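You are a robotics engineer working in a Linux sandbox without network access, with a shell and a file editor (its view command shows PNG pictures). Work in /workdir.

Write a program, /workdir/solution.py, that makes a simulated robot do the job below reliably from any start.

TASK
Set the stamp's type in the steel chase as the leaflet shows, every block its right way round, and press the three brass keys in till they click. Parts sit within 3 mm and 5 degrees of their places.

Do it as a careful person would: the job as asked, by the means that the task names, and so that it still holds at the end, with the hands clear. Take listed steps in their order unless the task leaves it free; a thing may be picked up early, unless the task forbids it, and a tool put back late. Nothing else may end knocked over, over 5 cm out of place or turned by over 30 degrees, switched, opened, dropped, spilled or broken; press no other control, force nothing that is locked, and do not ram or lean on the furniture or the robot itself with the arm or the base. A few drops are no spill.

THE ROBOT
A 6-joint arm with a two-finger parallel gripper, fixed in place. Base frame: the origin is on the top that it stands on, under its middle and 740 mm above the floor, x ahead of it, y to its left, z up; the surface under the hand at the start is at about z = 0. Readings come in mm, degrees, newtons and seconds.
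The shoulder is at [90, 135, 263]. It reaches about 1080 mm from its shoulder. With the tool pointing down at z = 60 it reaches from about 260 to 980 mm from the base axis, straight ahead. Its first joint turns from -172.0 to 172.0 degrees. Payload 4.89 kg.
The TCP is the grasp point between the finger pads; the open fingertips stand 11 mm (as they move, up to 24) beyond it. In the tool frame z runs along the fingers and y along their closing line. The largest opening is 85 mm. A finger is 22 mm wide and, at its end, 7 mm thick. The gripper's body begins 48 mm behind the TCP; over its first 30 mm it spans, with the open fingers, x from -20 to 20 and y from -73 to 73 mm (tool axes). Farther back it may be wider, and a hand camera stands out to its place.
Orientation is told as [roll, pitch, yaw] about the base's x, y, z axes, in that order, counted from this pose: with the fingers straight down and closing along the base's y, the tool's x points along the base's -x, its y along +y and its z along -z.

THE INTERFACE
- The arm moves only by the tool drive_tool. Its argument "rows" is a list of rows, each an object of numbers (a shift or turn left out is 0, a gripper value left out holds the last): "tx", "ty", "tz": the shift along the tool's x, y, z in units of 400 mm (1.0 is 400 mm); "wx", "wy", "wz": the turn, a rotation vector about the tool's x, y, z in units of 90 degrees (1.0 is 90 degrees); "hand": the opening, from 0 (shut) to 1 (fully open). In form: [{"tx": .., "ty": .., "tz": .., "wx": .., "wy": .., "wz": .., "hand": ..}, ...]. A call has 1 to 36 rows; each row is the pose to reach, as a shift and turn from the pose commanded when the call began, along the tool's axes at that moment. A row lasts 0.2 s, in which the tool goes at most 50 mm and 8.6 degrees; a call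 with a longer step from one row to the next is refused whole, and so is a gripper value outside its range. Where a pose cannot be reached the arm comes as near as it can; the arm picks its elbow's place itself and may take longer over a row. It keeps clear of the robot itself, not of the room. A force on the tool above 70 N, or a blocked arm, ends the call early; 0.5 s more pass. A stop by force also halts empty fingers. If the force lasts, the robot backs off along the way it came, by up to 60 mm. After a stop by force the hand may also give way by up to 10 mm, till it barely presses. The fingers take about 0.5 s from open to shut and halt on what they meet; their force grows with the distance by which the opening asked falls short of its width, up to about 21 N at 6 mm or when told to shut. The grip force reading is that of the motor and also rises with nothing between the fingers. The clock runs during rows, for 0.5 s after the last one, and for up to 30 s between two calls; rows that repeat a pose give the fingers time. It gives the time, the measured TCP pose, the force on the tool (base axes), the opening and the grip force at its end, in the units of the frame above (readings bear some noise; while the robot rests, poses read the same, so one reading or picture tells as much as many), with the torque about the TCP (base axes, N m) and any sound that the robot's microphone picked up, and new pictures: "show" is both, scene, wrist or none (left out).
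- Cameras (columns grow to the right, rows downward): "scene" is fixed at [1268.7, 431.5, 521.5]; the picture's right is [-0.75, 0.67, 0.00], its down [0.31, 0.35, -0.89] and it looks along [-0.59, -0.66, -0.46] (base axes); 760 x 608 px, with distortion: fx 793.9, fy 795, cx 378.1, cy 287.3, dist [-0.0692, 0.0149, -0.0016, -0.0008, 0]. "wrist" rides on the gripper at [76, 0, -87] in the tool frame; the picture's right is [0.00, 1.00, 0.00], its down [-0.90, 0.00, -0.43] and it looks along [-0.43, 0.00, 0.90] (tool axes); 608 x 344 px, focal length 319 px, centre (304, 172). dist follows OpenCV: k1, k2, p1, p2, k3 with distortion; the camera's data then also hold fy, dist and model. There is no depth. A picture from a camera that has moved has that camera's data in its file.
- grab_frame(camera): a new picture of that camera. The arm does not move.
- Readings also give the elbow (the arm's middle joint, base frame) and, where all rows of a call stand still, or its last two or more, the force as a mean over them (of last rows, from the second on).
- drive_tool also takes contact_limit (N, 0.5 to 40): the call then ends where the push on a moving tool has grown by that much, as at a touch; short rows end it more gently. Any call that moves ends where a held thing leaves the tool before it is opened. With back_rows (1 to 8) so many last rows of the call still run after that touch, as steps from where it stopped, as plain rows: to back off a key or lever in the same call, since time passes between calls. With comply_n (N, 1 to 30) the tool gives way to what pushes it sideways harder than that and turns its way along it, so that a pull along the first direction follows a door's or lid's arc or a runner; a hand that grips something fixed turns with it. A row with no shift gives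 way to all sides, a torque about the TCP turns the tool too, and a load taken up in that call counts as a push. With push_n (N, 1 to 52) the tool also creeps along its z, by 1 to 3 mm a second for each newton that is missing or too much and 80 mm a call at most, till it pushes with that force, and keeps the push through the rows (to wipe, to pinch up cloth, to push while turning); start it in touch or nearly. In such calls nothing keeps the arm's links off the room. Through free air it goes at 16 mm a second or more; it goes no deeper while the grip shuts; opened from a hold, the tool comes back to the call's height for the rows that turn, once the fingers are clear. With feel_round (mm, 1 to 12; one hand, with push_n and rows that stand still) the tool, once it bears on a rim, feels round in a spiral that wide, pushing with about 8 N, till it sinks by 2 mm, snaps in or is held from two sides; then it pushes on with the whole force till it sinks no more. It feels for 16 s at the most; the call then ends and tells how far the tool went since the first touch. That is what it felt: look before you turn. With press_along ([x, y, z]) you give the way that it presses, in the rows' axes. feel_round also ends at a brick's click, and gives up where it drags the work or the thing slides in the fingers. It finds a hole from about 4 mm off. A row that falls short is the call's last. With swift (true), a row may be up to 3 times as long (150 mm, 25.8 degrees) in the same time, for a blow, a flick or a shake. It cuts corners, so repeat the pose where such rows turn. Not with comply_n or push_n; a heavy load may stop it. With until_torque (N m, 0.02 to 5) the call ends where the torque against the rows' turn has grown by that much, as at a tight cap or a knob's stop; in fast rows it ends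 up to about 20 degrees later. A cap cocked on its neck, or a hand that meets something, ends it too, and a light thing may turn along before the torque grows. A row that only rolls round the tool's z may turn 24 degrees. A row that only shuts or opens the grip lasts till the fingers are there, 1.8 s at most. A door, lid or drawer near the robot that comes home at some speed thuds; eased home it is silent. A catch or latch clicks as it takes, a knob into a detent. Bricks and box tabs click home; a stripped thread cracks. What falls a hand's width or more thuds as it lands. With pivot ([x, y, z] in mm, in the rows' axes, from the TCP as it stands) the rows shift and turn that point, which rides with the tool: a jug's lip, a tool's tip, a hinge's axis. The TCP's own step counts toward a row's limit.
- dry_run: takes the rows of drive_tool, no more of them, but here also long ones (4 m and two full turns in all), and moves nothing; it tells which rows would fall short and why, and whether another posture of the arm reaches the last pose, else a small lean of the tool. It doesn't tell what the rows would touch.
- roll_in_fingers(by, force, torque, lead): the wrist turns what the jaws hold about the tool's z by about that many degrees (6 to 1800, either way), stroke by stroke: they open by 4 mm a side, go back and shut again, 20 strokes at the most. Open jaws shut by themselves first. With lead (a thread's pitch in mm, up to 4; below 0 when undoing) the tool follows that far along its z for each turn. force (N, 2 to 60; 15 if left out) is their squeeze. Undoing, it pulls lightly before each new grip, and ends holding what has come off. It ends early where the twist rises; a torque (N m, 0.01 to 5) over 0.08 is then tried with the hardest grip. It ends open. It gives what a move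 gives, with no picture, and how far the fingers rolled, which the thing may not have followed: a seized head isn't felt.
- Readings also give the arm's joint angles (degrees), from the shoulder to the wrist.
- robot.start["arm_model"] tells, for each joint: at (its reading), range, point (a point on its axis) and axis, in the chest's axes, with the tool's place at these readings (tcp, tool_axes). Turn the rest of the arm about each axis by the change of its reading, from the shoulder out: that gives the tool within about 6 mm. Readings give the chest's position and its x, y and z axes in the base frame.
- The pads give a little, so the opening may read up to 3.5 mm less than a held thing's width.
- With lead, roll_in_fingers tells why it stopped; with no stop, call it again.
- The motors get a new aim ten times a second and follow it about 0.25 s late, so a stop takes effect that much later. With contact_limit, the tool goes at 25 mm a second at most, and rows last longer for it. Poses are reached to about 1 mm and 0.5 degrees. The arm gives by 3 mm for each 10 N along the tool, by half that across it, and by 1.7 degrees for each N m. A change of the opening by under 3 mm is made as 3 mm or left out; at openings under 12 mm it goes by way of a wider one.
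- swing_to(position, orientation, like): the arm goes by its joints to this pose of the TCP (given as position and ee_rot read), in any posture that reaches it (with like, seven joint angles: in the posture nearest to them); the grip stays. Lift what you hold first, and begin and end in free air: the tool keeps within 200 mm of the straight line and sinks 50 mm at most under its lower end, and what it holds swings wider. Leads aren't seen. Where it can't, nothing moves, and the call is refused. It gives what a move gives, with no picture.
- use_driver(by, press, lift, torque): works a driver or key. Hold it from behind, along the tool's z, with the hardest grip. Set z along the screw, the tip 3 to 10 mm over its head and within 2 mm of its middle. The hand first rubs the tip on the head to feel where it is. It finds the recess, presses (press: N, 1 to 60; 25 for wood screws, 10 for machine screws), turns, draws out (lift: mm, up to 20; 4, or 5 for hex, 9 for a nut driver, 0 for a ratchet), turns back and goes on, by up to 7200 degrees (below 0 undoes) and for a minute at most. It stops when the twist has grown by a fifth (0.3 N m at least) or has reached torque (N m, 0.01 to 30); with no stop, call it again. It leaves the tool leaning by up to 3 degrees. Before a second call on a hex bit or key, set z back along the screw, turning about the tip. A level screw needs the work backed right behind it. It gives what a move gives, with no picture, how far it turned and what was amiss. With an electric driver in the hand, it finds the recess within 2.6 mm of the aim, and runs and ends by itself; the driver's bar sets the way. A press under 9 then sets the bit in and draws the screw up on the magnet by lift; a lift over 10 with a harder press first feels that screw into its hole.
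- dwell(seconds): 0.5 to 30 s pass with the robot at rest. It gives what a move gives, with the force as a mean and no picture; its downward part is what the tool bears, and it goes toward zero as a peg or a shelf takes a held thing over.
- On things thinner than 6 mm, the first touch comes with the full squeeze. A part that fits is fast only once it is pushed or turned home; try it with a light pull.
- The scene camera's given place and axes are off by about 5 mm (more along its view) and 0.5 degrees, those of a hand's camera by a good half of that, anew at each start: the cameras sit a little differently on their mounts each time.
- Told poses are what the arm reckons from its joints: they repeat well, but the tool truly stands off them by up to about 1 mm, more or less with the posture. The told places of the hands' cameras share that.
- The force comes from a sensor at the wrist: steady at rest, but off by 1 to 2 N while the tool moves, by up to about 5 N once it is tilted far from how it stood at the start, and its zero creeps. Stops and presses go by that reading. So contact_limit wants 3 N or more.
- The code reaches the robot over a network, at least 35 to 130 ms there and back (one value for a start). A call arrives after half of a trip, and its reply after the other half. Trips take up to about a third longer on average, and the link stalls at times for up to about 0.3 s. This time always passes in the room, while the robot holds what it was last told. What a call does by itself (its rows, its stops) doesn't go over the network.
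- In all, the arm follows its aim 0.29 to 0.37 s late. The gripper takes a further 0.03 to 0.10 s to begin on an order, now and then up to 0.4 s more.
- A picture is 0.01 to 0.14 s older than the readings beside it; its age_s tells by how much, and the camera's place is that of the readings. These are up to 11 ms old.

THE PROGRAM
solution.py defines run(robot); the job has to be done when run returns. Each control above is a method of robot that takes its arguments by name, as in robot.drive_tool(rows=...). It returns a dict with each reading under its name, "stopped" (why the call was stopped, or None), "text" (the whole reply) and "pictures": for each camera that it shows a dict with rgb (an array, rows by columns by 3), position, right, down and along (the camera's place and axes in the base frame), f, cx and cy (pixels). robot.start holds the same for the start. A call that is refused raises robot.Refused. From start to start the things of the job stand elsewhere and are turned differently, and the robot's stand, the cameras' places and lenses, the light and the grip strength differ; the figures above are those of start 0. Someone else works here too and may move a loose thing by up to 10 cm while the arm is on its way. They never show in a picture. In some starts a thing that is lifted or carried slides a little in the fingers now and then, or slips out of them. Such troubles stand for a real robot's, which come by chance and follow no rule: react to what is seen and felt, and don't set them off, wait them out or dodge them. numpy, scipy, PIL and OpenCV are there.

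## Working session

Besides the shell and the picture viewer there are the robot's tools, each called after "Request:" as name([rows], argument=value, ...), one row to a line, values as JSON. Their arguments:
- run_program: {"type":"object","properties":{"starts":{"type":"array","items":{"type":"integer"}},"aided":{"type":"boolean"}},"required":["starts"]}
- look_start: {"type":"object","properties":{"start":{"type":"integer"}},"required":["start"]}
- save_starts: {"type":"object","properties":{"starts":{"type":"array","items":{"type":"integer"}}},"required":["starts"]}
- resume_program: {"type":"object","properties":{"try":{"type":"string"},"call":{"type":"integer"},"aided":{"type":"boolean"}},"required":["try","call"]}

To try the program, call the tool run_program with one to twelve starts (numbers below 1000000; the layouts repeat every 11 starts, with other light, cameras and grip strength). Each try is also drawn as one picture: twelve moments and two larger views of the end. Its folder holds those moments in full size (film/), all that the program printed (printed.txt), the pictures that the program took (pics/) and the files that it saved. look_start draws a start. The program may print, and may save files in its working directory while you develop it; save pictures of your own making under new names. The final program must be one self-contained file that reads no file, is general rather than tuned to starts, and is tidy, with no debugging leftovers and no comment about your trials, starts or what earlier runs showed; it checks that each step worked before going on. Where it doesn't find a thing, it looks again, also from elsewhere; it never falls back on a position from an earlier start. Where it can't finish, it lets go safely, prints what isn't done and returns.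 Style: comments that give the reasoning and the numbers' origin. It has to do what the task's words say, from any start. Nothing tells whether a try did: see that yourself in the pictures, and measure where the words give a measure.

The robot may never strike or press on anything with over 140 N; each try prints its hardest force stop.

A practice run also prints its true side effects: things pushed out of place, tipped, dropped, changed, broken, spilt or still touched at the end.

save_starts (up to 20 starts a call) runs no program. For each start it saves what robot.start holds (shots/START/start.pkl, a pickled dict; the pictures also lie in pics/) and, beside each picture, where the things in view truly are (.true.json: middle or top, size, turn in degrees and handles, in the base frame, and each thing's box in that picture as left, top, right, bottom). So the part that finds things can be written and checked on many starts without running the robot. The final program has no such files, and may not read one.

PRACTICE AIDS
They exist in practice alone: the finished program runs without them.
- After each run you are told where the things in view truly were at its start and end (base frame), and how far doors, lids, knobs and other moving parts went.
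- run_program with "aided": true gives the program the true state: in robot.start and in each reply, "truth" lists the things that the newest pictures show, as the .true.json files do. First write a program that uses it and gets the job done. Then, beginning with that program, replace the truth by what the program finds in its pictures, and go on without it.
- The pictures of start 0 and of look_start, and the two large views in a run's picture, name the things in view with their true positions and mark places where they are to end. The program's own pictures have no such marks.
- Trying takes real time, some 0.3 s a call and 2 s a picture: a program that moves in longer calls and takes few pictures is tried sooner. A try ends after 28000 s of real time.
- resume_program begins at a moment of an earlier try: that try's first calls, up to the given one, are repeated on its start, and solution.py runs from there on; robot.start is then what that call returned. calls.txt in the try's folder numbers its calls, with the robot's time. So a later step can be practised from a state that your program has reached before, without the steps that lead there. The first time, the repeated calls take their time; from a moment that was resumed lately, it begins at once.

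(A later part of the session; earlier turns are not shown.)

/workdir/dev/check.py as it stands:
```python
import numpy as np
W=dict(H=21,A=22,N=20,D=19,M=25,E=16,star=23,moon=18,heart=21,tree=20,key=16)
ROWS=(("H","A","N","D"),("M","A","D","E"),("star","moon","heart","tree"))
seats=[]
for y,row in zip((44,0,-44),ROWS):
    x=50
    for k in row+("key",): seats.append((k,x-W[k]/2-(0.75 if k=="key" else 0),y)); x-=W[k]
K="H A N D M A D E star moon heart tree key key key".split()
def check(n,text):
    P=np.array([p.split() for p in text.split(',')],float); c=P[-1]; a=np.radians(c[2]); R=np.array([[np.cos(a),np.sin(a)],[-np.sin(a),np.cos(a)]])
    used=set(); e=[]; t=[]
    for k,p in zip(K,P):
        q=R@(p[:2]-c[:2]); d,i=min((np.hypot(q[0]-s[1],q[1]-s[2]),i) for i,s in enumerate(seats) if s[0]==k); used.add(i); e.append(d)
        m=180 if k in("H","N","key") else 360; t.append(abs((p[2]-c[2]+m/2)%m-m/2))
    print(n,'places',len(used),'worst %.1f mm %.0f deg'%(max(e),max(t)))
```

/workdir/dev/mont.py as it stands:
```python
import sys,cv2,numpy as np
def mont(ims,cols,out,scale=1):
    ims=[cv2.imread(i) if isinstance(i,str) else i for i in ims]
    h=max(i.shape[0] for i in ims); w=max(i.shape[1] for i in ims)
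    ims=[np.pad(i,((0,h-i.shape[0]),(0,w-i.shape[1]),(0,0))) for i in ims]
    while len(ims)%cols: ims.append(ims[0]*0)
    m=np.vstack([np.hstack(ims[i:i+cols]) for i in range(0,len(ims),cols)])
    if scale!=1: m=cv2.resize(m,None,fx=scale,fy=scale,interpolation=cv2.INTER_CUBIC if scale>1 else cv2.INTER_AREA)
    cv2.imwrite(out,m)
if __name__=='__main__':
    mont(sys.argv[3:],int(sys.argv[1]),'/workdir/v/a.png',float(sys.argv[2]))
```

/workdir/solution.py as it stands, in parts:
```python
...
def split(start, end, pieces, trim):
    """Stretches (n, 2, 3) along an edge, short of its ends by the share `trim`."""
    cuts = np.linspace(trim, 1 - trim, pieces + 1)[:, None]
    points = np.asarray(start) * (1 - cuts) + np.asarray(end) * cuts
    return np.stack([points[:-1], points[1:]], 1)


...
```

Request:
run_program(starts=[48,49,50,51,52])

```text
start 48: the program ran to its end; ended at 1483 s after 542 calls; force stops 0; side effects: none; picture: runs/032_start48/film.png
truly, at the start (base frame, mm): letter h block middle [806.0, -81.0, 12.0], turned -103.0 degrees; letter a block middle [1014.0, 8.0, 21.0], turned -145.0 degrees; letter n block middle [951.0, -125.0, 21.0], turned -10.0 degrees; letter d block middle [868.0, 11.0, 21.0], turned 175.0 degrees; letter m block middle [996.0, -53.0, 21.0], turned -88.0 degrees; letter a block middle [709.0, -123.0, 12.0], turned -54.0 degrees; letter d block middle [932.0, 11.0, 21.0], turned 6.0 degrees; letter e block middle [1021.0, -187.0, 12.0], turned 152.0 degrees; star block middle [512.0, -53.0, 21.0], turned 174.0 degrees; moon block middle [662.0, -126.0, 12.0], turned -91.0 degrees; heart block middle [459.0, -130.0, 21.0], turned 7.0 degrees; tree block middle [602.0, -129.0, 21.0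], turned 113.0 degrees; brass key middle [633.0, 11.0, 8.0], turned 75.0 degrees; brass key middle [544.0, 90.0, 8.0], turned 55.0 degrees; brass key middle [400.0, -1.0, 12.0], turned -172.0 degrees; ornament board middle [512.0, -53.0, 5.0], turned 180.0 degrees
truly, at the end (base frame, mm): letter h block middle [683.0, -67.0, 20.0], turned 180.0 degrees; letter a block middle [708.0, -23.0, 20.0], turned 180.0 degrees; letter n block middle [725.0, -67.0, 20.0], turned 0.0 degrees; letter d block middle [745.0, -67.0, 20.0], turned 180.0 degrees; letter m block middle [685.0, -23.0, 20.0], turned 180.0 degrees; letter a block middle [704.0, -67.0, 20.0], turned 180.0 degrees; letter d block middle [729.0, -23.0, 20.0], turned 180.0 degrees; letter e block middle [746.0, -23.0, 20.0], turned 180.0 degrees; star block middle [684.0, 21.0, 20.0], turned 180.0 degrees; moon block middle [704.0, 21.0, 20.0], turned 180.0 degrees; heart block middle [724.0, 21.0, 20.0], turned 180.0 degrees; tree block middle [744.0, 21.0, 20.0], turned 180.0 degrees; brass key middle [763.0, -67.0, 19.0], turned 0.0 degrees; brass key middle [763.0, -23.0, 19.0], turned 180.0 degrees; brass key middle [763.0, 21.0, 19.0], turned 0.0 degrees; steel chase middle [722.0, -23.0, 10.0], turned -180.0 degrees
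Row 2, A: the part slipped out.
Row 2, D: the D is no longer where it was.
Row 3, moon: the part slipped out.
Row 1, key: the part slipped out.
All type is set and the three keys have clicked.

start 49: the program ran to its end; ended at 1245 s after 471 calls; force stops 0; side effects: none; picture: runs/032_start49/film.png
truly, at the start (base frame, mm): letter h block middle [197.0, 559.0, 11.0], turned -97.0 degrees; letter a block middle [134.0, 842.0, 12.0], turned 12.0 degrees; letter n block middle [379.0, 748.0, 12.0], turned 82.0 degrees; letter d block middle [139.0, 618.0, 21.0], turned -95.0 degrees; letter m block middle [203.0, 746.0, 21.0], turned 2.0 degrees; letter a block middle [304.0, 538.0, 12.0], turned 63.0 degrees; letter d block middle [139.0, 682.0, 21.0], turned 96.0 degrees; letter e block middle [270.0, 827.0, 12.0], turned -164.0 degrees; star block middle [199.0, 261.0, 21.0], turned -91.0 degrees; moon block middle [318.0, 407.0, 12.0], turned 42.0 degrees; heart block middle [291.0, 210.0, 21.0], turned 15.0 degrees; tree block middle [263.0, 266.0, 21.0], turned -80.0 degrees; brass key middle [81.0, 365.0, 8.0], turned -93.0 degrees; brass key middle [118.0, 277.0, 17.0], turned 52.0 degrees; brass key middle [190.0, 194.0, 17.0], turned 120.0 degrees; stamp leaflet middle [469.0, 457.0, 133.0], turned -87.0 degrees
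truly, at the end (base frame, mm): letter h block middle [217.0, 433.0, 20.0], turned 90.0 degrees; letter a block middle [173.0, 458.0, 20.0], turned -90.0 degrees; letter n block middle [217.0, 475.0, 20.0], turned 90.0 degrees; letter d block middle [217.0, 495.0, 20.0], turned -90.0 degrees; letter m block middle [173.0, 435.0, 20.0], turned -90.0 degrees; letter a block middle [217.0, 454.0, 20.0], turned -90.0 degrees; letter d block middle [173.0, 479.0, 20.0], turned -90.0 degrees; letter e block middle [173.0, 496.0, 20.0], turned -90.0 degrees; star block middle [129.0, 434.0, 20.0], turned -90.0 degrees; moon block middle [129.0, 454.0, 20.0], turned -90.0 degrees; heart block middle [129.0, 474.0, 20.0], turned -90.0 degrees; tree block middle [129.0, 494.0, 20.0], turned -90.0 degrees; brass key middle [217.0, 513.0, 19.0], turned -90.0 degrees; brass key middle [173.0, 513.0, 19.0], turned -90.0 degrees; brass key middle [129.0, 513.0, 19.0], turned 90.0 degrees; steel chase middle [173.0, 472.0, 10.0], turned -90.0 degrees
Row 3, key: the part slipped out.
All type is set and the three keys have clicked.

start 50: the program ran to its end; ended at 1175 s after 461 calls; force stops 0; side effects: none; picture: runs/032_start50/film.png
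truly, at the start (base frame, mm): letter h block middle [618.0, -203.0, 21.0], turned -176.0 degrees; letter a block middle [748.0, 1.0, 12.0], turned -8.0 degrees; letter n block middle [686.0, -335.0, 10.0], turned -122.0 degrees; letter d block middle [618.0, -139.0, 21.0], turned 175.0 degrees; letter m block middle [746.0, -203.0, 21.0], turned -88.0 degrees; letter a block middle [559.0, -296.0, 11.0], turned 104.0 degrees; letter d block middle [709.0, -138.0, 21.0], turned 43.0 degrees; letter e block middle [779.0, -373.0, 12.0], turned 1.0 degrees; star block middle [257.0, -206.0, 21.0], turned 172.0 degrees; moon block middle [292.0, -302.0, 21.0], turned 70.0 degrees; heart block middle [191.0, -268.0, 21.0], turned -4.0 degrees; tree block middle [255.0, -270.0, 21.0], turned -177.0 degrees; brass key middle [375.0, -169.0, 8.0], turned -50.0 degrees; brass key middle [260.0, -50.0, 8.0], turned 138.0 degrees; brass key middle [224.0, -163.0, 17.0], turned 90.0 degrees; steel chase middle [472.0, -173.0, 10.0], turned 180.0 degrees
truly, at the end (base frame, mm): letter h block middle [433.0, -217.0, 20.0], turned 180.0 degrees; letter a block middle [454.0, -217.0, 20.0], turned 180.0 degrees; letter n block middle [475.0, -217.0, 20.0], turned 180.0 degrees; letter d block middle [495.0, -217.0, 20.0], turned 180.0 degrees; letter m block middle [435.0, -173.0, 20.0], turned -180.0 degrees; letter a block middle [458.0, -173.0, 20.0], turned -180.0 degrees; letter d block middle [479.0, -173.0, 20.0], turned -180.0 degrees; letter e block middle [496.0, -173.0, 20.0], turned -180.0 degrees; star block middle [434.0, -129.0, 20.0], turned 180.0 degrees; moon block middle [454.0, -129.0, 20.0], turned 180.0 degrees; heart block middle [474.0, -129.0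, 20.0], turned 180.0 degrees; tree block middle [494.0, -129.0, 20.0], turned 180.0 degrees; brass key middle [513.0, -217.0, 19.0], turned 180.0 degrees; brass key middle [513.0, -173.0, 19.0], turned -180.0 degrees; brass key middle [513.0, -129.0, 19.0], turned 0.0 degrees; steel chase middle [472.0, -173.0, 10.0], turned 180.0 degrees
Row 3, key: the part slipped out.
All type is set and the three keys have clicked.

start 51: the program ran to its end; ended at 1465 s after 543 calls; force stops 0; side effects: none; picture: runs/032_start51/film.png
truly, at the start (base frame, mm): letter h block middle [568.0, -253.0, 21.0], turned -176.0 degrees; letter a block middle [731.0, -169.0, 21.0], turned -48.0 degrees; letter n block middle [656.0, -381.0, 10.0], turned 171.0 degrees; letter d block middle [568.0, -189.0, 21.0], turned 175.0 degrees; letter m block middle [696.0, -253.0, 21.0], turned -88.0 degrees; letter a block middle [473.0, -357.0, 12.0], turned -14.0 degrees; letter d block middle [665.0, -188.0, 21.0], turned 151.0 degrees; letter e block middle [729.0, -323.0, 21.0], turned 6.0 degrees; star block middle [206.0, -255.0, 21.0], turned -177.0 degrees; moon block middle [345.0, -322.0, 12.0], turned 109.0 degrees; heart block middle [197.0, -380.0, 12.0], turned -15.0 degrees; tree block middle [271.0, -270.0, 21.0], turned -36.0 degrees; brass key middle [307.0, -167.0, 12.0], turned -23.0 degrees; brass key middle [293.0, -224.0, 17.0], turned 19.0 degrees; brass key middle [133.0, -250.0, 17.0], turned -178.0 degrees; steel chase middle [422.0, -223.0, 10.0], turned 180.0 degrees
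truly, at the end (base frame, mm): letter h block middle [383.0, -267.0, 20.0], turned -180.0 degrees; letter a block middle [408.0, -223.0, 20.0], turned -180.0 degrees; letter n block middle [425.0, -267.0, 20.0], turned 0.0 degrees; letter d block middle [445.0, -267.0, 20.0], turned -180.0 degrees; letter m block middle [385.0, -223.0, 20.0], turned -180.0 degrees; letter a block middle [404.0, -267.0, 20.0], turned -180.0 degrees; letter d block middle [429.0, -223.0, 20.0], turned -180.0 degrees; letter e block middle [446.0, -223.0, 20.0], turned -180.0 degrees; star block middle [384.0, -179.0, 20.0], turned -180.0 degrees; moon block middle [404.0, -179.0, 20.0], turned -180.0 degrees; heart block middle [424.0, -179.0, 20.0], turned -180.0 degrees; tree block middle [444.0, -179.0, 20.0], turned -180.0 degrees; brass key middle [463.0, -267.0, 19.0], turned -180.0 degrees; brass key middle [463.0, -223.0, 19.0], turned 180.0 degrees; brass key middle [463.0, -179.0, 19.0], turned -180.0 degrees; steel chase middle [422.0, -223.0, 10.0], turned -180.0 degrees
Row 1, N: the part slipped out.
Row 2, E: the part slipped out.
Row 1, key: the part slipped out.
Row 2, key: the part slipped out.
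All type is set and the three keys have clicked.

start 52: the program ran to its end; ended at 1162 s after 452 calls; force stops 0; side effects: none; picture: runs/032_start52/film.png
truly, at the start (base frame, mm): letter h block middle [541.0, -686.0, 21.0], turned 139.0 degrees; letter a block middle [740.0, -591.0, 12.0], turned 85.0 degrees; letter n block middle [529.0, -887.0, 12.0], turned -83.0 degrees; letter d block middle [540.0, -612.0, 12.0], turned 71.0 degrees; letter m block middle [632.0, -777.0, 21.0], turned -133.0 degrees; letter a block middle [503.0, -709.0, 21.0], turned 99.0 degrees; letter d block middle [632.0, -686.0, 21.0], turned -39.0 degrees; letter e block middle [695.0, -834.0, 12.0], turned 93.0 degrees; star block middle [289.0, -435.0, 21.0], turned 129.0 degrees; moon block middle [338.0, -526.0, 21.0], turned -82.0 degrees; heart block middle [148.0, -372.0, 12.0], turned 65.0 degrees; tree block middle [209.0, -477.0, 21.0], turned -50.0 degrees; brass key middle [399.0, -404.0, 17.0], turned 41.0 degrees; brass key middle [298.0, -387.0, 17.0], turned 0.0 degrees; brass key middle [317.0, -293.0, 8.0], turned 41.0 degrees; ornament board middle [289.0, -435.0, 5.0], turned 135.0 degrees
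truly, at the end (base frame, mm): letter h block middle [400.0, -565.0, 20.0], turned 135.0 degrees; letter a block middle [449.0, -552.0, 20.0], turned 135.0 degrees; letter n block middle [430.0, -595.0, 20.0], turned 135.0 degrees; letter d block middle [444.0, -609.0, 20.0], turned 135.0 degrees; letter m block middle [433.0, -535.0, 20.0], turned 135.0 degrees; letter a block middle [415.0, -580.0, 20.0], turned 135.0 degrees; letter d block middle [464.0, -566.0, 20.0], turned 135.0 degrees; letter e block middle [476.0, -579.0, 20.0], turned 135.0 degrees; star block middle [463.0, -504.0, 20.0], turned 135.0 degrees; moon block middle [477.0, -518.0, 20.0], turned 135.0 degrees; heart block middle [491.0, -532.0, 20.0], turned 135.0 degrees; tree block middle [506.0, -546.0, 20.0], turned 135.0 degrees; brass key middle [457.0, -622.0, 19.0], turned 136.0 degrees; brass key middle [488.0, -591.0, 19.0], turned 135.0 degrees; brass key middle [519.0, -560.0, 19.0], turned 135.0 degrees; steel chase middle [459.0, -562.0, 10.0], turned 135.0 degrees
All type is set and the three keys have clicked.
```

```bash
cd /workdir; python3 - <<'EOF'
exec(open('/workdir/dev/check.py').read())
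check(48,"683 -67 180,708 -23 180,725 -67 0,745 -67 180,685 -23 180,704 -67 180,729 -23 180,746 -23 180,684 21 180,704 21 180,724 21 180,744 21 180,763 -67 0,763 -23 180,763 21 0,722 -23 180")
check(49,"217 433 90,173 458 -90,217 475 90,217 495 -90,173 435 -90,217 454 -90,173 479 -90,173 496 -90,129 434 -90,129 454 -90,129 474 -90,129 494 -90,217 513 -90,173 513 -90,129 513 90,173 472 -90")
check(50,"433 -217 180,454 -217 180,475 -217 180,495 -217 180,435 -173 180,458 -173 180,479 -173 180,496 -173 180,434 -129 180,454 -129 180,474 -129 180,494 -129 180,513 -217 180,513 -173 180,513 -129 0,472 -173 180")
check(51,"383 -267 180,408 -223 180,425 -267 0,445 -267 180,385 -223 180,404 -267 180,429 -223 180,446 -223 180,384 -179 180,404 -179 180,424 -179 180,444 -179 180,463 -267 180,463 -223 180,463 -179 180,422 -223 180")
check(52,"400 -565 135,449 -552 135,430 -595 135,444 -609 135,433 -535 135,415 -580 135,464 -566 135,476 -579 135,463 -504 135,477 -518 135,491 -532 135,506 -546 135,457 -622 136,488 -591 135,519 -560 135,459 -562 135")
import glob,sys
sys.path.insert(0,'/workdir/dev')
from mont import mont
key=lambda f:int(f.split('/')[-1].split('_')[0])
F=sorted(glob.glob('/workdir/runs/032_start50/pics/*_wrist.png'),key=key)
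mont(['/workdir/start0/pics/000_scene.png',F[-1]],2,'/workdir/v/a.png')
EOF
cmp solution.py dev/final_v031.py && cmp solution.py runs/032_start52/solution.py && echo same; grep -n "open(\|pickle\|import os" solution.py; ls runs/032_start50/film | tail -4
```

```text
48 places 15 worst 0.5 mm 0 deg
49 places 15 worst 0.5 mm 0 deg
50 places 15 worst 0.5 mm 0 deg
51 places 15 worst 0.5 mm 0 deg
52 places 15 worst 0.7 mm 1 deg
same
08_766s.png
09_896s.png
10_1049s.png
11_1175s.png
```

View /workdir/v/a.png

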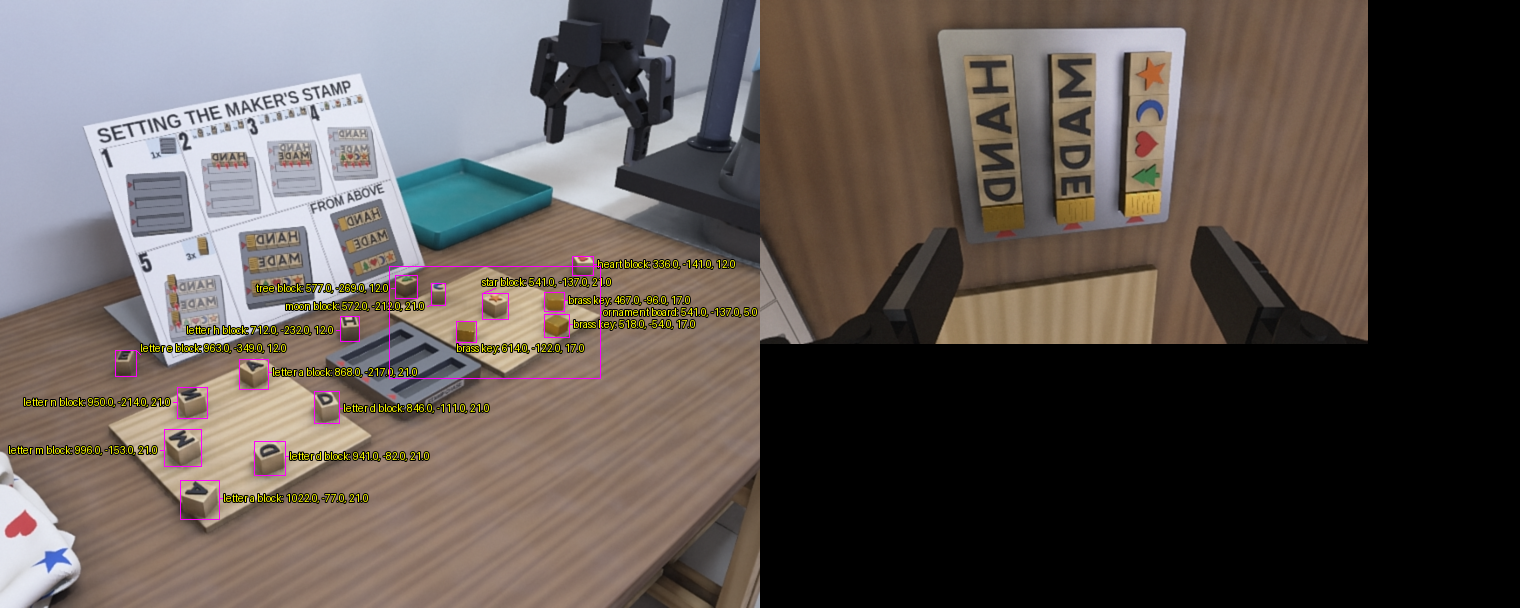

